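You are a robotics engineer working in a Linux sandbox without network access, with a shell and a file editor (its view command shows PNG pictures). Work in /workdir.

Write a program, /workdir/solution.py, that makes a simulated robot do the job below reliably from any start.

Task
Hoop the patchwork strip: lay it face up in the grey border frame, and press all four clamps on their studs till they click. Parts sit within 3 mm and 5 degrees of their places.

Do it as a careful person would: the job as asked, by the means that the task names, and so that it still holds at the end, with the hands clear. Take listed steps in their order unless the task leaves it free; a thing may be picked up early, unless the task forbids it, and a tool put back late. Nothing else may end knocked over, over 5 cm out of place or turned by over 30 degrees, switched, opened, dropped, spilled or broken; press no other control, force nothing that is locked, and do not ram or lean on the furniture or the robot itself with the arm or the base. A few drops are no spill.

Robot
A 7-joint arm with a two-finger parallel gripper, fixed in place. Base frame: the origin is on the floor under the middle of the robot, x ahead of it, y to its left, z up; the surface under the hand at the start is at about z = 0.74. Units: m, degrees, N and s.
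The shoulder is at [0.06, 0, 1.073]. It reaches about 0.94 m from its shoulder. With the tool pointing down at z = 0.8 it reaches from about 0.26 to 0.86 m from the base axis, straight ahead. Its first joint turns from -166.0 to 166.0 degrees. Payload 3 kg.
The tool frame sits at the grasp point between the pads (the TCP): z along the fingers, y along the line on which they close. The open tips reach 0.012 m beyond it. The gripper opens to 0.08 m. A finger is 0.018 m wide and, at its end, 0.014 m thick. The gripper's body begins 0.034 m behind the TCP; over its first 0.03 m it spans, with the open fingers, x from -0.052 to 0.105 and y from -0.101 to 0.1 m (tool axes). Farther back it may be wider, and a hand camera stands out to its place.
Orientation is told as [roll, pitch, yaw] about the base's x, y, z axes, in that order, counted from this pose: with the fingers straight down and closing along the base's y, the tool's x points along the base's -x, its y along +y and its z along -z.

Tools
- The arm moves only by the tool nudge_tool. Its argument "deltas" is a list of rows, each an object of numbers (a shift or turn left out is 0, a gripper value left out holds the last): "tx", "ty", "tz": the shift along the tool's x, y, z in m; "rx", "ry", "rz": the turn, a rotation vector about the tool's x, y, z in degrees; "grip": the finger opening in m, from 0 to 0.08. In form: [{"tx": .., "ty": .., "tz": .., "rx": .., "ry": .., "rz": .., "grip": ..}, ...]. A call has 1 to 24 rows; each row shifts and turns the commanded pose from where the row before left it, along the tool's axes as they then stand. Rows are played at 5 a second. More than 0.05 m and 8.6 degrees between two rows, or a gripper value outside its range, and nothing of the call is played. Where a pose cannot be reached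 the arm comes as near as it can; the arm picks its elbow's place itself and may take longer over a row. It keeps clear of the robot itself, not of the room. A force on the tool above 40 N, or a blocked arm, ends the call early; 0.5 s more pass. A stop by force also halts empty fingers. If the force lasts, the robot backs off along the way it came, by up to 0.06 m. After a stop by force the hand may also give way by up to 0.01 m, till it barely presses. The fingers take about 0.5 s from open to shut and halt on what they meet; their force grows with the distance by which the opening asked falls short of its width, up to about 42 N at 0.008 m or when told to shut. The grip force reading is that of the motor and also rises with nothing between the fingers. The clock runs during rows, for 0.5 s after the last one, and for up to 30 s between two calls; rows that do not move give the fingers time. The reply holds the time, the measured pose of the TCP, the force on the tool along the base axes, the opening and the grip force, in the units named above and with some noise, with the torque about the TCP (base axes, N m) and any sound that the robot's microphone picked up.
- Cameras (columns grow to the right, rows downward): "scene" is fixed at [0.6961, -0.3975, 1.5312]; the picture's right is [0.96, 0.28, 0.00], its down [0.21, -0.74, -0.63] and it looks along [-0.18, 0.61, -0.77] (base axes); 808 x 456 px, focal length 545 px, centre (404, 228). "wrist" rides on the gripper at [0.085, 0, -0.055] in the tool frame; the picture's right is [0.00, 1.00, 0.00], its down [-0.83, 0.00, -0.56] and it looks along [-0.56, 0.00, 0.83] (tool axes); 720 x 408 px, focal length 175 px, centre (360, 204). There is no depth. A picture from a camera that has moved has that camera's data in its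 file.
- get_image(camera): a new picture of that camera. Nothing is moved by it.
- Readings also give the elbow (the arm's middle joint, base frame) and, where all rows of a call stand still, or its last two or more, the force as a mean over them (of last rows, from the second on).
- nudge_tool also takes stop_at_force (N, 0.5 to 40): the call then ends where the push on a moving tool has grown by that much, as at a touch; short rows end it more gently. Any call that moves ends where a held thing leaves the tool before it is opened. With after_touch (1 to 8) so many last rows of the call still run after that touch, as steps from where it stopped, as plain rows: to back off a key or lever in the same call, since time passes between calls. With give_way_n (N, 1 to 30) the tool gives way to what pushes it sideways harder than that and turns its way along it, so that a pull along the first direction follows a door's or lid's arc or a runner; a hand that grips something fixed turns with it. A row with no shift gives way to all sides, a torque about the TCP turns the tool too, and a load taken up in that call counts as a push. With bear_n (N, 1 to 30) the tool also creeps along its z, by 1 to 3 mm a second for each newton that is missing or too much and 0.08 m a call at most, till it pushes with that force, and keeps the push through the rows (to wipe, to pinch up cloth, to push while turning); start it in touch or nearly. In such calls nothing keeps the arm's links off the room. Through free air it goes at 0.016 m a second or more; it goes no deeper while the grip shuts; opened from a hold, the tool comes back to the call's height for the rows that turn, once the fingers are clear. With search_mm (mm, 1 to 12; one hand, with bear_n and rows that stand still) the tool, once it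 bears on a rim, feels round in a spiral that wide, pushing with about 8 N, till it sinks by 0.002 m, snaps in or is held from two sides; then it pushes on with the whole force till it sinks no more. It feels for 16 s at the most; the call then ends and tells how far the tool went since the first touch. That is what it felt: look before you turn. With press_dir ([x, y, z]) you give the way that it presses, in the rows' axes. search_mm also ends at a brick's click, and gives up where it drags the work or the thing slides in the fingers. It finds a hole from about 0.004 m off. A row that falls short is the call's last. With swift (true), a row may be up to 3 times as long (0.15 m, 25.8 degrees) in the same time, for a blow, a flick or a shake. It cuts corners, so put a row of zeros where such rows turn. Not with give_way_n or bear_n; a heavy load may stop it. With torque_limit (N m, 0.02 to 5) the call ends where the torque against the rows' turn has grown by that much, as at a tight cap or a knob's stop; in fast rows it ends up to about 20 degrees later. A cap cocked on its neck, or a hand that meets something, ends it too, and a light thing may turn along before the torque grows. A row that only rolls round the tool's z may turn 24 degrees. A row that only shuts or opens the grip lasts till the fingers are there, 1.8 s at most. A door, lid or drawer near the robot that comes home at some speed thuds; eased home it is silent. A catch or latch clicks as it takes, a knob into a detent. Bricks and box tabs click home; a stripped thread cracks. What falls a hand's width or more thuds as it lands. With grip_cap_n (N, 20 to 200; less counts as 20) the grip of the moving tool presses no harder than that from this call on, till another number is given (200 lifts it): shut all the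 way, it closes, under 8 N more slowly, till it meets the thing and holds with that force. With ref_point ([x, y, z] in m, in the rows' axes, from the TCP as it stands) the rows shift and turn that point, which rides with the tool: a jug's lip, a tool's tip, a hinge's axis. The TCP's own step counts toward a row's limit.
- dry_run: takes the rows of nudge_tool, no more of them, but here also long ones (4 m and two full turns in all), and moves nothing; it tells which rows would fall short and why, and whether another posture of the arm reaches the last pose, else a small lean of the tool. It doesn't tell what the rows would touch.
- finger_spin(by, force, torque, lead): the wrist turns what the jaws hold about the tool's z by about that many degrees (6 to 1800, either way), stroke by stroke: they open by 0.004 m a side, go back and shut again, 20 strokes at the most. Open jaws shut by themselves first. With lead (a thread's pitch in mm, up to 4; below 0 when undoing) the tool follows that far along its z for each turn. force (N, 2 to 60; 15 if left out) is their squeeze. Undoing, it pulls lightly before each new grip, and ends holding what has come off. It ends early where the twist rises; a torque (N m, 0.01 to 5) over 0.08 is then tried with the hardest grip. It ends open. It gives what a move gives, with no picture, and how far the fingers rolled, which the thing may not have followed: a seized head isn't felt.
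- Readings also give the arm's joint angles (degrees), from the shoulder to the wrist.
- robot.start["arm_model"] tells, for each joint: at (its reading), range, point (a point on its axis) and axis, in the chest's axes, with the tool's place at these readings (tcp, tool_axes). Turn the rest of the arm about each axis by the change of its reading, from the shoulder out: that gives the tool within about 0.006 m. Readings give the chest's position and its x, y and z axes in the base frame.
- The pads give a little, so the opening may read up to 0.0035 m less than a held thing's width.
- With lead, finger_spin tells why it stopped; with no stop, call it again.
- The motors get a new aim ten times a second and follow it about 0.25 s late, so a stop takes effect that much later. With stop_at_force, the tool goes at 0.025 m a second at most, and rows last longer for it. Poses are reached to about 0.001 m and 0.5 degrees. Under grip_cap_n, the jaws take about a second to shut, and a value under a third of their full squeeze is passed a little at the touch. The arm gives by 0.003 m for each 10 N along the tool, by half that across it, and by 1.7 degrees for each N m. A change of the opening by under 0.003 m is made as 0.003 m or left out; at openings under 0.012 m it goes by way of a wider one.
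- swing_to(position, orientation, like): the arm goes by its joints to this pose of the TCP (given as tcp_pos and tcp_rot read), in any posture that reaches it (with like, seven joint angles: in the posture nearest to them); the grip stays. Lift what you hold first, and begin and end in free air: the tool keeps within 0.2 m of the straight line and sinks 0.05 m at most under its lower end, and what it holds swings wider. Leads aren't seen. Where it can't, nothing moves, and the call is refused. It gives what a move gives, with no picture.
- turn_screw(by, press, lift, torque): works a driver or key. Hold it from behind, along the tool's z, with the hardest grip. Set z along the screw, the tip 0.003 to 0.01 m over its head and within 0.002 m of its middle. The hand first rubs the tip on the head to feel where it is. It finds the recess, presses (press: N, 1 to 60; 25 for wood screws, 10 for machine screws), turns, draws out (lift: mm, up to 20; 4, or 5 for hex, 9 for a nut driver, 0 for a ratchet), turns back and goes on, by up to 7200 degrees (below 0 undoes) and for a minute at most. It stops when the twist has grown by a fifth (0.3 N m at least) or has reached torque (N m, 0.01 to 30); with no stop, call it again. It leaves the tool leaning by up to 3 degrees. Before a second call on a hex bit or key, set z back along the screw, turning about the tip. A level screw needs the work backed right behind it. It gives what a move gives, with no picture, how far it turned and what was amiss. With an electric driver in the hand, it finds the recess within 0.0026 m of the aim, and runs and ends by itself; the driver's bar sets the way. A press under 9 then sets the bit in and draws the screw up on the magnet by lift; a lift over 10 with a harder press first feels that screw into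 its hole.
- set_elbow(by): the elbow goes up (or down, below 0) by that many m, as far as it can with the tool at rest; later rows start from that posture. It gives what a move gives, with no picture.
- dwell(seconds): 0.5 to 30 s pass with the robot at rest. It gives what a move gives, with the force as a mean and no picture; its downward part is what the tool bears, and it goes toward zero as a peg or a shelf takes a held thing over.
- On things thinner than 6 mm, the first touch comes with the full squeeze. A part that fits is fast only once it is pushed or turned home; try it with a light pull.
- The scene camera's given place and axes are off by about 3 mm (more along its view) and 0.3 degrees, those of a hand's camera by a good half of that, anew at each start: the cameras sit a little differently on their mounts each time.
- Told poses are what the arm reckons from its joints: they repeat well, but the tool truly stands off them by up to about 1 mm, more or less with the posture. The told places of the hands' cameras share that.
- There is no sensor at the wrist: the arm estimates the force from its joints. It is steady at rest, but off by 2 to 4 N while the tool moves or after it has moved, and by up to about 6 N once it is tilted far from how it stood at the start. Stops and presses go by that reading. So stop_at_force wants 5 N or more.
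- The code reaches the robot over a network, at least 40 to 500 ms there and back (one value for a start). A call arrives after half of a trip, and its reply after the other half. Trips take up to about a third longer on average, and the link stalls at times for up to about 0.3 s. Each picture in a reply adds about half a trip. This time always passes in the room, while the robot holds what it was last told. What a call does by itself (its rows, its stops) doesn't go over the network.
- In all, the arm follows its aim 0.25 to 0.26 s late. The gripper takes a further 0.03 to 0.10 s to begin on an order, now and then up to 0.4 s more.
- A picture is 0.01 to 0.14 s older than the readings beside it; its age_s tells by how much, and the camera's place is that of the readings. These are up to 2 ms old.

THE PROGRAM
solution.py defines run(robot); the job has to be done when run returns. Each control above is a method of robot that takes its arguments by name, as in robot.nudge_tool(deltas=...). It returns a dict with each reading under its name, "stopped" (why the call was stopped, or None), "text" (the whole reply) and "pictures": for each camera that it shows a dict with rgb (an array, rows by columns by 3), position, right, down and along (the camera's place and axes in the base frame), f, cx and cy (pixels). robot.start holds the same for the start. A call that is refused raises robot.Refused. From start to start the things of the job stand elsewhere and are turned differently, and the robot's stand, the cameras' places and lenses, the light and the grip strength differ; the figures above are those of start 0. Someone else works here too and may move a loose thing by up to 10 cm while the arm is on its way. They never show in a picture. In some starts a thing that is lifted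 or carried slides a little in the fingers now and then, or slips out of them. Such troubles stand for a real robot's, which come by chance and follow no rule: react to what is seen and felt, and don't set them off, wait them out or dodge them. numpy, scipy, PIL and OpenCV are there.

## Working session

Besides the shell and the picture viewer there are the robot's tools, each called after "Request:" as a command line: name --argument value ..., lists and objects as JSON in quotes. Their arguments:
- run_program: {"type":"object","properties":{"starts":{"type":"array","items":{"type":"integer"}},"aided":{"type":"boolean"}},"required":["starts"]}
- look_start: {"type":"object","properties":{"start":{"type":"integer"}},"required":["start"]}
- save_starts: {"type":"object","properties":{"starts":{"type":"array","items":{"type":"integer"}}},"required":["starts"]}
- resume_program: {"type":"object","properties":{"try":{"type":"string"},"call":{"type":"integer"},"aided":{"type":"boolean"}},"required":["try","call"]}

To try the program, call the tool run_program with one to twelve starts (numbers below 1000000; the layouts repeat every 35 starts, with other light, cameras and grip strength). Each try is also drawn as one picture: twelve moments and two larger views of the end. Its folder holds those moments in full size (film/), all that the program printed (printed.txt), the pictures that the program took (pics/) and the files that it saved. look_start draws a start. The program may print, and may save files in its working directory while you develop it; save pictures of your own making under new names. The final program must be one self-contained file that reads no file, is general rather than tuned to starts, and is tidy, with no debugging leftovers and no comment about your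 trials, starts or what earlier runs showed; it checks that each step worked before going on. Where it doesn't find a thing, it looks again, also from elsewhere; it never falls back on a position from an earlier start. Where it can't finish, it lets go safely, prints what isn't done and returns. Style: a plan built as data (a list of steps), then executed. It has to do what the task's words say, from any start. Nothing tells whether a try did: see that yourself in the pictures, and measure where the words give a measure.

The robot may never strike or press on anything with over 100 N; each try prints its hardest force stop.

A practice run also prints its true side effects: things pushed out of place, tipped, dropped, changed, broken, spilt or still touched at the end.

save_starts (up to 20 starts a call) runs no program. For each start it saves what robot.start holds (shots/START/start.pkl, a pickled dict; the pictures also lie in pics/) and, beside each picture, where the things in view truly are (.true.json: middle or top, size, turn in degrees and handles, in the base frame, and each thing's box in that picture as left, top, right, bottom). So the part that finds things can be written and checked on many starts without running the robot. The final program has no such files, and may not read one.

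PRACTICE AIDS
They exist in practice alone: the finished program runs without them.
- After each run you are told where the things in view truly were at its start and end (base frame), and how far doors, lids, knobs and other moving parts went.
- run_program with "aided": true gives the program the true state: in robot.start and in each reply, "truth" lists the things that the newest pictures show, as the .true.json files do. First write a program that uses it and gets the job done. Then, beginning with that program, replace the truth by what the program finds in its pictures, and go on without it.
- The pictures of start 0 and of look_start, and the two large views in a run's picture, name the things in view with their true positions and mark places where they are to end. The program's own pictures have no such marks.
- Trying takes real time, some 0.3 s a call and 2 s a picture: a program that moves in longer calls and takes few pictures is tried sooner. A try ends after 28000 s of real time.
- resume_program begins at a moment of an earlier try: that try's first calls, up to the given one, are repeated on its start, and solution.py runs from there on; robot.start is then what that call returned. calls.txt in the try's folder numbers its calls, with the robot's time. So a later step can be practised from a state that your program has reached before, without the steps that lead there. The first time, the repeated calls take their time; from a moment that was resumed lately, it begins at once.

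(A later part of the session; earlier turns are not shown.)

Request:
run_program --starts '[11,40,53,37]'

```text
start 11: the program ran to its end; ended at 1100 s after 505 calls; force stops 4, the hardest at 44 N; side effects: none; picture: runs/027_start11/film.png
truly, at the start (base frame, m): patchwork strip middle [0.382, -0.683, 0.766], turned -135.0 degrees; long frame clamp middle [0.538, -0.577, 0.747], turned 162.0 degrees; long frame clamp middle [0.164, -0.801, 0.747], turned -81.0 degrees; short frame clamp middle [0.207, -0.41, 0.747], turned 170.0 degrees; short frame clamp middle [0.095, -0.716, 0.747], turned -58.0 degrees
truly, at the end (base frame, m): patchwork strip middle [0.283, -0.586, 0.756], turned -135.0 degrees; long frame clamp middle [0.307, -0.609, 0.765], turned -135.0 degrees; long frame clamp middle [0.259, -0.561, 0.765], turned -135.0 degrees; short frame clamp middle [0.344, -0.524, 0.765], turned 45.0 degrees; short frame clamp middle [0.222, -0.646, 0.765], turned 45.0 degrees; border frame middle [0.283, -0.585, 0.758], turned -135.0 degrees; number ring middle [0.063, -0.831, 0.76], turned -135.0 degrees; thumb nut middle [0.026, -0.794, 0.762], turned -135.0 degrees; tension spring middle [0.1, -0.868, 0.766], turned -135.0 degrees; parts board middle [0.081, -0.849, 0.752], turned -45.0 degrees; spring cup middle [0.136, -0.904, 0.76], turned -135.0 degrees; tensioner block middle [-0.025, -0.941, 0.788], turned -135.0 degrees
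!!!!! 121.8 INJECTED roll 180 of long clamp
!!!!! 251.5 INJECTED roll 90 of long clamp
!!!!! 496.2 the long clamp did not click
!!!!! 623.0 INJECTED roll -90 of short clamp
!!!!! 822.8 INJECTED roll 90 of short clamp
!!!!! 1055.1 the short clamp did not click
!!! clicks 4 pops 0 searches 2 smooth 0 aside 18 drag 0 tip-press 6 turned 5
The strip is hooped.

start 40: the program ran to its end; ended at 1145 s after 545 calls; force stops 3, the hardest at 51 N; side effects: none; picture: runs/027_start40/film.png
truly, at the start (base frame, m): patchwork strip middle [0.753, 0.087, 0.766], turned -90.0 degrees; long frame clamp middle [0.715, -0.12, 0.747], turned 148.0 degrees; long frame clamp middle [0.497, 0.03, 0.747], turned 100.0 degrees; short frame clamp middle [0.835, 0.071, 0.747], turned 95.0 degrees; short frame clamp middle [0.812, 0.288, 0.747], turned -175.0 degrees; thumb nut middle [0.58, -0.243, 0.762], turned -90.0 degrees; number ring middle [0.632, -0.243, 0.76], turned -90.0 degrees; parts board middle [0.658, -0.243, 0.752], turned 0.0 degrees; tensioner block middle [0.648, -0.383, 0.788], turned -90.0 degrees; tension spring middle [0.684, -0.243, 0.766], turned -90.0 degrees
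truly, at the end (base frame, m): patchwork strip middle [0.614, 0.087, 0.756], turned -90.0 degrees; long frame clamp middle [0.648, 0.086, 0.765], turned 90.0 degrees; long frame clamp middle [0.58, 0.086, 0.765], turned -90.0 degrees; short frame clamp middle [0.614, 0.173, 0.765], turned -90.0 degrees; short frame clamp middle [0.614, 0.0, 0.765], turned -90.0 degrees; border frame middle [0.614, 0.086, 0.758], turned -90.0 degrees; number ring middle [0.632, -0.243, 0.76], turned -90.0 degrees; thumb nut middle [0.58, -0.243, 0.762], turned -90.0 degrees; tension spring middle [0.684, -0.243, 0.766], turned -90.0 degrees; parts board middle [0.658, -0.243, 0.752], turned 0.0 degrees; spring cup middle [0.736, -0.243, 0.76], turned -90.0 degrees; tensioner block middle [0.648, -0.383, 0.788], turned -90.0 degrees
!!!!! 136.1 INJECTED roll -90 of long clamp
!!!!! 339.2 INJECTED roll -90 of long clamp
!!!!! 576.8 the long clamp did not click
!!!!! 694.7 INJECTED roll 180 of short clamp
!!!!! 841.7 the short clamp did not click
!!!!! 954.8 INJECTED roll 180 of short clamp
!!!!! 1107.7 the short clamp did not click
!!! clicks 4 pops 0 searches 2 smooth 1 aside 18 drag 0 tip-press 9 turned 5
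The strip is hooped.

start 53: the program ran to its end; ended at 670 s after 287 calls; force stops 0; side effects: none; picture: runs/027_start53/film.png
truly, at the start (base frame, m): patchwork strip middle [0.753, -0.113, 0.766], turned -90.0 degrees; long frame clamp middle [0.846, 0.075, 0.747], turned 83.0 degrees; long frame clamp middle [0.741, -0.31, 0.747], turned 70.0 degrees; short frame clamp middle [0.529, 0.041, 0.747], turned 137.0 degrees; short frame clamp middle [0.672, -0.264, 0.747], turned -95.0 degrees; thumb nut middle [0.58, -0.443, 0.762], turned -90.0 degrees; number ring middle [0.632, -0.443, 0.76], turned -90.0 degrees; border frame middle [0.613, -0.113, 0.758], turned -90.0 degrees; parts board middle [0.658, -0.443, 0.752], turned 0.0 degrees; tension spring middle [0.684, -0.443, 0.766], turned -90.0 degrees; spring cup middle [0.736, -0.443, 0.76], turned -90.0 degrees; tensioner block middle [0.648, -0.583, 0.788], turned -90.0 degrees
truly, at the end (base frame, m): patchwork strip middle [0.613, -0.112, 0.756], turned -90.0 degrees; long frame clamp middle [0.579, -0.112, 0.765], turned 90.0 degrees; long frame clamp middle [0.647, -0.112, 0.765], turned 90.0 degrees; short frame clamp middle [0.613, -0.026, 0.765], turned 90.0 degrees; short frame clamp middle [0.495, -0.353, 0.761], turned 150.0 degrees; thumb nut middle [0.58, -0.443, 0.762], turned -90.0 degrees; number ring middle [0.632, -0.443, 0.76], turned -90.0 degrees; parts board middle [0.658, -0.443, 0.752], turned 0.0 degrees; tension spring middle [0.684, -0.443, 0.766], turned -90.0 degrees; spring cup middle [0.736, -0.443, 0.76], turned -90.0 degrees; border frame middle [0.613, -0.112, 0.758], turned -90.0 degrees; tensioner block middle [0.648, -0.583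, 0.788], turned -90.0 degrees; rusty disc middle [0.758, -0.593, 0.742], turned -90.0 degrees; scrap tray middle [0.598, -0.733, 0.749], turned -90.0 degrees
!!!!! 125.3 the arm did not get there
!!!!! 201.2 the fingers did not close on the long clamp
!!!!! 240.1 the fingers met something on the way to the long clamp
!!!!! 345.3 the arm did not get there
!!!!! 422.2 the short clamp is not where it was
!!!!! 439.4 the fingers met something on the way to the short clamp on its side
!!!!! 598.5 the arm did not get there
!!!!! 618.6 the fingers met something on the way to the short clamp on its side
!!!!! 629.3 the fingers met something on the way to the short clamp on its side
!!!!! 641.7 the fingers met something on the way to the short clamp on its side
!!!!! 652.5 the fingers met something on the way to the short clamp on its side
!!!!! 663.8 the fingers met something on the way to the short clamp on its side
!!! clicks 3 pops 0 searches 0 smooth 2 aside 7 drag 0 tip-press 0 turned 1
Not done: press on the right short clamp

start 37: the program ran to its end; ended at 1287 s after 613 calls; force stops 6, the hardest at 47 N; side effects: none; picture: runs/027_start37/film.png
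truly, at the start (base frame, m): patchwork strip middle [0.803, 0.287, 0.766], turned -90.0 degrees; long frame clamp middle [0.737, 0.49, 0.747], turned -2.0 degrees; long frame clamp middle [0.696, 0.099, 0.747], turned -116.0 degrees; short frame clamp middle [0.589, 0.523, 0.747], turned -90.0 degrees; short frame clamp middle [0.782, 0.119, 0.747], turned 122.0 degrees; border frame middle [0.663, 0.287, 0.758], turned -90.0 degrees; thumb nut middle [0.63, -0.043, 0.762], turned -90.0 degrees
truly, at the end (base frame, m): patchwork strip middle [0.663, 0.288, 0.756], turned -90.0 degrees; long frame clamp middle [0.629, 0.288, 0.765], turned 90.0 degrees; long frame clamp middle [0.697, 0.288, 0.765], turned 90.0 degrees; short frame clamp middle [0.663, 0.202, 0.765], turned -89.0 degrees; short frame clamp middle [0.663, 0.375, 0.765], turned 90.0 degrees; border frame middle [0.663, 0.288, 0.758], turned -90.0 degrees; number ring middle [0.682, -0.043, 0.76], turned -90.0 degrees; thumb nut middle [0.63, -0.043, 0.762], turned -90.0 degrees; tension spring middle [0.734, -0.043, 0.766], turned -90.0 degrees; parts board middle [0.708, -0.043, 0.752], turned 0.0 degrees; spring cup middle [0.786, -0.043, 0.76], turned -90.0 degrees; tensioner block middle [0.698, -0.183, 0.788], turned -90.0 degrees
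!!!!! 139.4 INJECTED roll 90 of long clamp
!!!!! 365.4 the long clamp did not click
!!!!! 516.6 INJECTED roll -90 of long clamp
!!!!! 762.0 the long clamp did not click
!!!!! 886.8 INJECTED roll -90 of short clamp
!!!!! 1086.2 INJECTED roll 180 of short clamp
!!!!! 1244.7 the short clamp did not click
!!! clicks 4 pops 0 searches 4 smooth 2 aside 21 drag 0 tip-press 9 turned 6
The strip is hooped.
```

```bash
cd /workdir && for x in 53:125 53:345 53:598; do echo == $x; grep -B8 -m1 "^!!!!! ${x#*:}" runs/027_start${x%:*}/log.txt | cut -c1-175; done; grep -A22 -m1 "^!!!!! 598" runs/027_start53/log.txt | grep -v judged| cut -c1-175;  grep -E " 12[0-5]\.[0-9] s" runs/027_start53/calls.txt
```

```text
== 53:125
109.8 hover/travel/move/follow n3  [0.467, -0.4048, 0.8129] [0.1, 47.9, -119.3] e[0.8, -1.3, -0.1]/0.3 F[1.9, 1.4, -1.0] g0.0302/0.1 
111.1 bring/take/hover/grip n2 [200] [0.467, -0.4048, 0.8129] [0.1, 47.9, -119.3] e[0.2, -1.0, -0.1]/0.3 F[1.9, 1.4, -0.9] g0.0342/0.1 
116.4 take/pick/lower/follow n22 [8] [0.4667, -0.4047, 0.7575] [0.2, 48.0, -119.3] e[-0.1, -0.9, -0.5]/0.2 F[0.7, -0.6, 1.9] g0.0342/0.0 
117.8 bring/take/pick/grip n2 [60] [0.4667, -0.4047, 0.7575] [0.2, 48.0, -119.2] e[-0.1, -0.9, -0.5]/0.3 F[0.6, -0.6, 2.0] g0.0212/41.1 
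119.9 pick/rise/move/follow n6  [0.4667, -0.4046, 0.7956] [0.1, 47.9, -119.3] e[-0.1, -0.8, 0.1]/0.3 F[2.7, -1.0, -2.8] g0.0212/41.2 
   pic12 bring/take/pick/measure_held long clamp (496.3,-354.6,784.4) y-120.2 t0.4 sup 1.00 moved [0.6, 1.3, -0.6, -0.4, 0.2, -0.8]
124.2 put_down/travel/move/follow n18  [0.4927, -0.3586, 0.8759] [2.8, -21.8, -119.2] e[-7.3, -15.5, -20.2]/20.7 F[3.0, -1.3, -0.9] g0.0209/40.4 
125.3 put_down/travel/move/follow n6  [0.4929, -0.3584, 0.878] [2.6, -22.6, -118.8] e[-7.1, -15.3, -18.1]/19.9 F[0.6, -0.2, -1.1] g0.0209/40.7 
!!!!! 125.3 the arm did not get there
== 53:345
   pic27 bring/take/pick/measure_held short clamp (495.0,-351.5,785.0) y58.7 t1.8 sup 1.00 moved [1.7, 0.4, 0.3, -0.1, -1.8, -1.5]
328.0 put_down/travel/move/follow n19  [0.4896, -0.362, 0.8164] [-1.9, -40.5, 61.5] e[-0.1, 0.2, -0.3]/0.3 F[-1.0, 0.1, -2.8] g0.0212/41.2 
331.7 bring/put_down/lower/follow n17 [6] [0.4898, -0.3625, 0.7791] [-1.9, -40.5, 61.6] e[0.1, -0.3, 3.4]/0.2 F[0.9, 0.3, 2.4] g0.0212/41.3 TOUCH14
333.2 bring/put_down/release/grip n2 [200] [0.4898, -0.3624, 0.7791] [-1.9, -40.5, 61.6] e[0.1, -0.2, 0.0]/0.2 F[0.9, 0.4, 2.2] g0.0302/0.1 
335.4 release/rise/move/follow n7  [0.4894, -0.3623, 0.8244] [-1.8, -40.5, 61.5] e[-0.3, -0.1, 0.3]/0.3 F[0.9, -0.5, -2.1] g0.0302/0.0 
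340.9 hover/travel/move/follow n22  [0.6145, -0.1126, 0.8781] [0.2, -0.1, -41.1] e[1.1, -0.2, 0.1]/0.4 F[1.2, -1.9, 0.5] g0.0302/0.0 
344.2 hover/travel/move/follow n21  [0.5948, -0.1528, 0.8749] [0.6, -6.0, -119.5] e[94.5, 190.8, 40.0]/36.0 F[2.5, -0.3, -0.1] g0.0302/0.1 
345.3 hover/travel/move/follow n9  [0.5901, -0.1631, 0.8737] [0.5, -7.5, -119.4] e[89.8, 180.5, 38.8]/34.5 F[1.8, -0.1, -0.3] g0.0302/0.1 
!!!!! 345.3 the arm did not get there
== 53:598
   pic46 bring/take/pick/measure_held short clamp (494.4,-353.0,785.9) y59.5 t0.6 sup 1.00 moved [-0.2, 0.0, 0.7, 0.1, -0.6, -0.6]
581.5 put_down/travel/move/follow n19  [0.4898, -0.362, 0.8182] [-0.7, -42.1, 60.6] e[0.1, -0.2, 0.1]/0.4 F[1.1, 1.1, -1.4] g0.0209/40.6 
585.3 bring/put_down/lower/follow n17 [6] [0.4902, -0.3615, 0.7804] [-0.8, -42.1, 60.7] e[0.5, 0.3, 3.3]/0.3 F[1.2, -0.6, 2.0] g0.0209/40.6 TOUCH15
586.6 bring/put_down/release/grip n2 [200] [0.4901, -0.3615, 0.7803] [-0.7, -42.1, 60.6] e[0.4, 0.3, -0.1]/0.4 F[1.3, -0.6, 1.6] g0.0299/0.0 
588.9 release/rise/move/follow n7  [0.4899, -0.3615, 0.8252] [-0.7, -42.1, 60.6] e[0.2, 0.3, -0.2]/0.4 F[2.2, -1.4, -2.8] g0.0299/0.0 
594.3 hover/travel/move/follow n22  [0.6139, -0.1124, 0.8793] [0.1, 0.1, -49.2] e[0.5, 0.0, 1.3]/0.2 F[2.1, -1.8, 0.7] g0.0299/0.1 
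597.4 hover/travel/move/follow n20  [0.5946, -0.1523, 0.8752] [0.4, -6.2, -119.5] e[94.3, 191.3, 40.3]/35.8 F[2.7, 1.6, 1.8] g0.0299/0.1 
598.5 hover/travel/move/follow n9  [0.5898, -0.1624, 0.8747] [0.4, -7.5, -119.4] e[89.5, 181.2, 39.8]/34.5 F[1.8, -0.4, 0.9] g0.0299/0.1 
!!!!! 598.5 the arm did not get there
!!!!! 598.5 the arm did not get there
press on the right short clamp: the arm did not get there
600.4 recover/unfold/follow n5  [0.5885, -0.1622, 0.9741] [0.4, -7.6, -119.4] e[-1.4, 1.4, -0.5]/0.5 F[0.5, -1.7, -0.9] g0.0299/0.1 
   pic47 search short clamp 0.90(494.1,-365.2,747.0) y76.3 t0.0 0.60(604.5,-156.5,747.0) y5.4 t0.0 0.59(620.6,-157.6,747.0) y-0.6 t0.0
   grasp c0.0 room6.0 off0 z3.0 lean0 sl0 w22/34 stretch 0.492
608.8 hover/travel/move/follow n12  [0.4948, -0.3659, 0.8097] [0.1, -0.1, 76.2] e[0.7, -0.7, -0.3]/0.2 F[1.4, 1.0, 0.8] g0.0299/0.0 
610.0 bring/approach/hover/grip n2 [200] [0.4948, -0.3659, 0.8098] [0.0, -0.1, 76.2] e[0.6, -0.7, -0.2]/0.2 F[1.4, 1.0, 0.8] g0.0338/0.2 
   pic48 search short clamp 0.76(499.5,-335.5,747.0) y-105.3 t0.0 0.70(497.2,-344.8,747.0) y74.9 t0.0 0.66(495.5,-319.6,747.0) y-22.7 t0.0
   pic48 search short clamp 0.76(499.2,-335.0,747.0) y75.2 t0.0 0.70(497.2,-344.8,747.0) y-105.1 t0.0 0.53(492.5,-363.5,747.0) y78.6 t0.0
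   pic48 search short clamp 0.84(497.8,-344.1,756.0) y-106.2 t0.0 0.69(493.0,-329.7,756.0) y-30.1 t0.0 0.63(493.6,-359.0,756.0) y-99.7 t0.0
   pic48 search short clamp 0.84(495.5,-351.3,762.0) y-106.6 t0.0 0.66(490.3,-338.0,762.0) y156.7 t0.0 0.52(505.9,-342.9,762.0) y-16.0 t0.0
   pic48 search short clamp 0.84(494.6,-354.4,765.0) y74.2 t0.0 0.68(488.1,-341.2,765.0) y-20.1 t0.0 0.54(505.6,-347.2,765.0) y178.0 t0.0
   pic48 search short clamp 0.81(491.9,-361.9,772.0) y69.6 t0.0 0.69(486.7,-348.9,772.0) y-22.9 t0.0 0.55(505.0,-353.2,772.0) y175.6 t0.0
   pic48 search short clamp on its side 0.75(500.4,-345.2,751.0) y-116.1 t0.0 0.67(492.8,-350.2,751.0) y91.1 t0.0 0.63(494.9,-326.1,751.0) y-26.4 t0.0
58 120.3 s get_image
59 124.2 s nudge_tool
60 125.3 s nudge_tool
```

```bash
cd /workdir; ls; wc -l src/*.py; cat dev/build.sh; cat src/1_geometry.py; cat src/3_arm.py
```

```text
dev
old
pics
runs
shots
solution.py
src
start0
  191 src/1_geometry.py
  375 src/2_vision.py
  154 src/3_arm.py
   69 src/4_grasps.py
  571 src/5_job.py
 1360 total
#!/bin/bash
cd /workdir; cat src/[0-9]_*.py > solution.py
[ "$1" = final ] || cat dev/debug_tail.py >> solution.py
[ "$1" = fault ] && sed "s/@MODE@/$2/" dev/fault_tail.py >> solution.py
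python -c "import solution" && wc -l solution.py; rm -rf __pycache__
"""Hoop a patchwork strip: lay it in the border frame and snap the four clamps on.

The scene camera shows roughly where things are.  The hand camera then measures each part
before it is taken, and again in the fingers together with the frame before it is put down.
Poses are 4 x 4 matrices in the base frame; a part's x runs along it and its z points up.
The jig's origin is the middle of the frame's top, with y toward the strip's rest.
"""
import contextlib
import functools
import itertools
import re
from collections import namedtuple

import cv2
import numpy as np
from scipy.spatial.transform import Rotation

MM = 0.001
UP = np.array([0.0, 0.0, 1.0])


# ---------------------------------------------------------------------------- geometry

def pose(x=0.0, y=0.0, z=0.0, yaw=0.0, pitch=0.0, roll=0.0):
    out = np.eye(4)
    out[:3, :3] = Rotation.from_euler("xyz", [roll, pitch, yaw], degrees=True).as_matrix()
    out[:3, 3] = x, y, z
    return out


def twists(steps):
    """Poses from rows of (shift, rotation vector in degrees)."""
    steps = np.atleast_2d(steps)
    out = np.tile(np.eye(4), (len(steps), 1, 1))
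    out[:, :3, :3] = Rotation.from_rotvec(steps[:, 3:], degrees=True).as_matrix()
    out[:, :3, 3] = steps[:, :3]
    return out


def step_between(a, b):
    """The shift and rotation vector that lead from pose a to pose b, in a's axes."""
    step = np.linalg.inv(a) @ b
    return np.r_[step[:3, 3], Rotation.from_matrix(step[:3, :3]).as_rotvec(degrees=True)]


def placed(poses, points):
    return points @ np.swapaxes(poses[..., :3, :3], -1, -2) + poses[..., None, :3, 3]


def shifted(start, by):
    out = start.copy()
    out[..., :3, 3] += by
    return out


def at_height(start, z):
    return shifted(start, UP * (z - start[2, 3]))


def yaw_of(part):
    return np.degrees(np.arctan2(part[1, 0], part[0, 0]))


def level(part):
    return pose(*part[:3, 3], yaw_of(part))


def tilt_of(part):
    return np.degrees(np.arccos(min(1.0, abs(part[2, 2]))))


def apart(a, b):
    return np.linalg.norm(a[..., :2, 3] - b[..., :2, 3], axis=-1)


def dot(a, b):
    return (a * b).sum(-1)


def unit(vectors):
    return vectors / np.linalg.norm(vectors, axis=-1, keepdims=True)


def grid(*axes):
    return np.array(list(itertools.product(*axes)), float)


class Box(namedtuple("Box", "pose half")):
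    @classmethod
    def spanning(cls, xs, ys, zs):
        ends = np.array([xs, ys, zs]) * MM
        return cls(pose(*ends.mean(1)), np.abs(ends[:, 1] - ends[:, 0]) / 2)

    def moved(self, by):
        return Box(by @ self.pose, self.half)

    def corners(self):
        return placed(self.pose, grid(*[(-1, 1)] * 3) * self.half)

    def top(self):
        return self.corners()[:, 2].max()

    def bottom(self):
        return self.corners()[:, 2].min()

    def edge_points(self, spacing, faces=2):
        """Points on the box's edges, or with faces=1 all over its surface."""
        cube = grid(*[np.linspace(-1, 1, int(2 * h / spacing) + 2) for h in self.half])
        return placed(self.pose, cube[(np.abs(cube) == 1).sum(1) >= faces] * self.half)

    def distance(self, points):
        """Signed distance of points from the box."""
        beyond = np.abs((points - self.pose[:3, 3]) @ self.pose[:3, :3]) - self.half
        return np.linalg.norm(np.maximum(beyond, 0), axis=-1) + np.minimum(beyond.max(-1), 0)

    def covers(self, points, margin=0.0):
        """Whether points lie over or under the box."""
        beyond = np.abs((points - self.pose[:3, 3]) @ self.pose[:3, :3]) - self.half
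        return (beyond[..., :2] < margin).all(-1)


def clearance(points, boxes):
    return min(box.distance(points).min() for box in boxes)


def ramp(value, low, high):
    return np.clip((value - low) / (high - low), 0, 1)


# ---------------------------------------------------------------------------- the workplace

TABLE_Z = 0.740
FRAME_Z = TABLE_Z + 18 * MM
STUD_HEIGHT = 8 * MM

BENCH = Box.spanning((-550, 420), (-370, 410), (-60, -18))
BOARD = Box.spanning((-124, 124), (-71, 184), (-18, -9))
FRAME = Box.spanning((-100, 100), (-48, 48), (-9, 0))
RECESS = Box.spanning((-81, 81), (-28, 28), (-9, -3))
STOPS = [Box.spanning((-70, 70), (49 * s, 58 * s), (-9, -2)) for s in (1, -1)] + [
    Box.spanning((101 * s, 110 * s), (-30, 30), (-9, -2)) for s in (1, -1)]
STUDS = [Box.spanning((x - 3, x + 3), (y - 3, y + 3), (0, 8))
         for x, y in np.r_[grid((-40, 40), (-34.5, 34.5)), grid((-87, 87), (-11, 11))]]
RESTS = [Box.spanning((37 * s, 47 * s), (120, 160), (-9, 7)) for s in (1, -1)]
STRIP_REST = pose(0, 140 * MM, 8.5 * MM)
FLOORS = [FRAME_Z + box.top() for box in (BENCH, BOARD, RECESS, FRAME, RESTS[0])]
# The neighbouring job's parts and its leaning instruction card, and the railing behind the bench.
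KEEP_OUT = [Box.spanning((297, 365), (-70, 160), (-18, 20)),
            Box.spanning((430, 700), (-80, 170), (-18, 90)),
            Box.spanning((0, 450), (0, 250), (0, 370)).moved(pose(0.255, 0.207, -0.018, roll=-23)),
            Box.spanning((255, 700), (207, 420), (-18, 0)),
            Box.spanning((-900, 900), (410, 600), (-18, 500))]


class Ground:
    """A map of the heights that loose parts can lie on; each box replaces what was there before it."""
    size = 3000

    def __init__(self, boxes):
        self.heights = np.full((self.size, self.size), TABLE_Z, np.float32)
        for box in boxes:
            cv2.fillConvexPoly(self.heights, cv2.convexHull(self.cells(box.corners())), box.top())

    def cells(self, points):
        return np.clip(np.round(points[..., :2] / MM) + self.size / 2, 0, self.size - 1).astype(np.int32)

    def doubt(self, model, poses):
        """How much it speaks against poses that the part would be sunk into something, or float."""
        points = placed(poses, model.underside)
        x, y = np.moveaxis(self.cells(points), -1, 0)
        sunk = (self.heights[y, x] - points[..., 2]).max(-1)
        return 0.4 * ramp(sunk, 1.5 * MM, 8 * MM) + 0.25 * ramp(-sunk, 1.5 * MM, 10 * MM)


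FINGERTIP = 12 * MM
PALM = Box.spanning((-52, 40), (-101, 101), (-130, -34))
HAND_BULK = [PALM, Box.spanning((40, 72), (-30, 30), (-100, -33)), Box.spanning((72, 107), (-30, 30), (-100, -50)),
             Box.spanning((-90, 90), (-90, 90), (-300, -110))]


def fingers(gap):
    """Both fingers at an opening, in the tool's frame: tips, flaring middles and roots."""
    inner = gap / MM / 2
    return [Box.spanning((-9, 9), (s * inner, s * (inner + thick)), zs) for s in (1, -1)
            for thick, zs in ((14.5, (-5, 12)), (21, (-13, -5)), (27, (-34, -13)))]


@functools.lru_cache(maxsize=None)
def hand_points(gap):
    return np.vstack([box.edge_points(5 * MM, faces=1 if box.pose[2, 3] > 0 else 2) for box in fingers(gap)]
                     + [box.edge_points(20 * MM) for box in HAND_BULK])


# ---------------------------------------------------------------------------- the arm

DOWN = np.diag([-1.0, 1.0, -1.0, 1.0])
UPPER_ARM, FOREARM, FOREARM_CRANK, WRIST_BEHIND, WRIST_ASIDE = 0.327, 0.393, 12, 0.207, 0.088
STRETCH_LIMITS, ROLL_LIMITS, LEAST_BEND = (0.33, 0.711), (-105, 195), 3
FAST, SLOW, CREEP = 40 * MM, 5 * MM, 1.4 * MM    # the length of a row
POSE_SLACK = np.array([0.7 * MM] * 3 + [0.4] * 3)
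# The distance from shoulder to wrist, the hand's roll, and how much steeper than the forearm the hand points down.
Posture = namedtuple("Posture", "stretch roll bend")


class Trouble(Exception):
    """Something did not go as it should."""


class Arm:
    """Moves by poses.  Rows count from the commanded pose, so that is kept as the aim."""

    def __init__(self, robot):
        self.robot, self.clicks, self.pops, self.stuck = robot, 0, 0, False
        self.shoulder = np.add(robot.start["chest position"], robot.start["arm_model"]["point"][0])
        self.read(robot.start)
        self.aim = self.pose

    def read(self, reply):
        self.pose = pose(*reply["tcp_pos"], *reply["tcp_rot"][::-1]) @ DOWN
        self.gap, self.stopped = reply["finger_gap"], reply.get("stopped")
        self.listen(reply)

    def listen(self, reply):
        """Count the clamps that snap on and those that pop off again."""
        sounds = " ".join(re.findall(r"heard:(.*)", reply.get("text", "")))
        self.clicks += sounds.count("snap") + sounds.count("click")
        self.pops += sounds.count("pop")

    def picture(self, camera):
        reply = self.robot.get_image(camera=camera)
        self.listen(reply)
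        return reply["pictures"][camera]

    def play(self, rows, **options):
        self.read(self.robot.nudge_tool(deltas=rows, **options))
        if self.stopped:
            self.aim = self.pose

    def posture(self, poses):
        axis, ahead = poses[..., :3, 2], -poses[..., :3, 0]
        flange = poses[..., :3, 3] - WRIST_BEHIND * axis - self.shoulder
        outward = unit(flange - dot(flange, axis)[..., None] * axis)
        roll = np.degrees(np.arctan2(dot(np.cross(ahead, outward), axis), dot(outward, ahead)))
        wrist = flange - WRIST_ASIDE * outward
        stretch = np.linalg.norm(wrist, axis=-1)
        corner = np.arccos(np.clip((FOREARM ** 2 + stretch ** 2 - UPPER_ARM ** 2) / (2 * FOREARM * stretch), -1, 1))
        slope = np.arctan2(axis[..., 2], dot(axis[..., :2], unit(wrist[..., :2])))
        bend = np.degrees(np.arcsin(wrist[..., 2] / stretch) - corner - slope) - FOREARM_CRANK
        return Posture(stretch, (roll + 135) % 360 - 135, bend)

    def turning(self, poses):
        """How far the hand has to roll to get to the poses."""
        return np.abs(self.posture(poses).roll - self.posture(self.pose).roll)

    def reaches(self, poses, spare=0.0):
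        stretch, roll, bend = self.posture(poses)
        return ((STRETCH_LIMITS[0] + 2 * spare < stretch) & (stretch < STRETCH_LIMITS[1] - spare)
                & (ROLL_LIMITS[0] < roll) & (roll < ROLL_LIMITS[1]) & (bend > LEAST_BEND + 250 * spare))

    def path(self, targets, pace, start=None):
        """Poses a row apart; the hand turns about the vertical, the way round that the wrist allows."""
        poses = [self.aim if start is None else start]
        for end in targets:
            begin = poses[-1]
            a, b = [complex(*(p[:2, 3] - self.shoulder[:2])) for p in (begin, end)]
            turn = self.posture(end).roll - self.posture(begin).roll + np.angle(b / a, deg=True)
            rest = step_between(begin, pose(yaw=-turn) @ end) * (0, 0, 0, 1, 1, 1)
            way = end[:3, 3] - begin[:3, 3]
            count = int(max(np.linalg.norm(way) / pace, (abs(turn) + np.linalg.norm(rest)) / 8)) + 1
            for share in np.arange(1, count + 1) / count:
                poses.append(pose(yaw=share * turn) @ begin @ twists(share * rest)[0])
                poses[-1][:3, 3] = begin[:3, 3] + share * way
        return poses[1:]

    def follow(self, poses, **options):
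        """Go through the poses and settle; tell whether the way was free."""
        while poses:
            now, poses = poses[:22], poses[22:]
            rows = [dict(zip(("tx", "ty", "tz", "rx", "ry", "rz"), step_between(a, b).tolist()))
                    for a, b in zip([self.aim] + now, now)]
            self.aim = now[-1]
            self.play(rows + ([] if poses else [{}, {}]), **options)
            if self.stopped:
                return False
        return True

    def move(self, *targets, pace=FAST):
        """Move through free air, and once more if the tool is not quite there."""
        for legs in (targets, targets[-1:]):
            if not self.follow(self.path(legs, pace)):
                raise Trouble(f"the arm was stopped: {self.stopped}")
            off = step_between(self.aim, self.pose)
            self.aim = self.aim @ twists(off - np.clip(off, -POSE_SLACK, POSE_SLACK))[0]
            if (np.abs(off) < 1.5 * POSE_SLACK).all():
                return
        if (np.abs(off) > 20 * POSE_SLACK).any():
            self.stuck = True
            raise Trouble("the arm did not get there")

    def unfold(self):
        """Swing back into the posture of the start."""
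        start, self.stuck = self.robot.start, False
        self.follow(self.path([shifted(self.aim, 0.1 * UP)], FAST))
        self.read(self.robot.swing_to(position=start["tcp_pos"], orientation=start["tcp_rot"],
                                      like=start["joint angles"]))
        self.aim = self.pose

    def rise(self, by):
        self.move(shifted(self.aim, UP * by), pace=2 * SLOW)

    def lower(self, z, force, gently=12 * MM, pace=CREEP):
        """Go straight down to a height, the last part gently; tell whether a touch ended it."""
        end = at_height(self.aim, z)
        near = at_height(end, min(z + gently, self.aim[2, 3]))
        if self.follow(self.path([near], SLOW) + self.path([end], pace, near), stop_at_force=force):
            return False
        if "force" not in self.stopped:
            raise Trouble(f"the arm was stopped: {self.stopped}")
        self.aim = at_height(end, self.pose[2, 3])
        return True

    def grip(self, opening, force=200):
        for _ in range(3):
            self.play([{"grip": float(opening)}, {}], grip_cap_n=force)
            if not self.stopped:
                return
        raise Trouble(f"the fingers were stopped: {self.stopped}")

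    def press(self, force, pace):
        """Push straight down till the force is reached; the arm then eases off by itself."""
        self.lower(self.aim[2, 3] - 30 * MM, force, gently=30 * MM, pace=pace)

    def bear(self, force, poses, **options):
        """Keep up a downward push on the way through the poses."""
        self.follow(poses, bear_n=force, press_dir=(-self.pose[2, :3]).tolist(), **options)
        self.aim = self.pose

    def slide(self, way):
        """Take along what lies under the fingertips, and let it go."""
        self.bear(7, self.path([shifted(self.aim, way)], 2 * CREEP), stop_at_force=18)
        self.rise(35 * MM)

    def feel_for_fit(self):
        """Spiral till the held part sinks onto its studs."""
        self.bear(12, [self.aim] * 4, search_mm=4)
```

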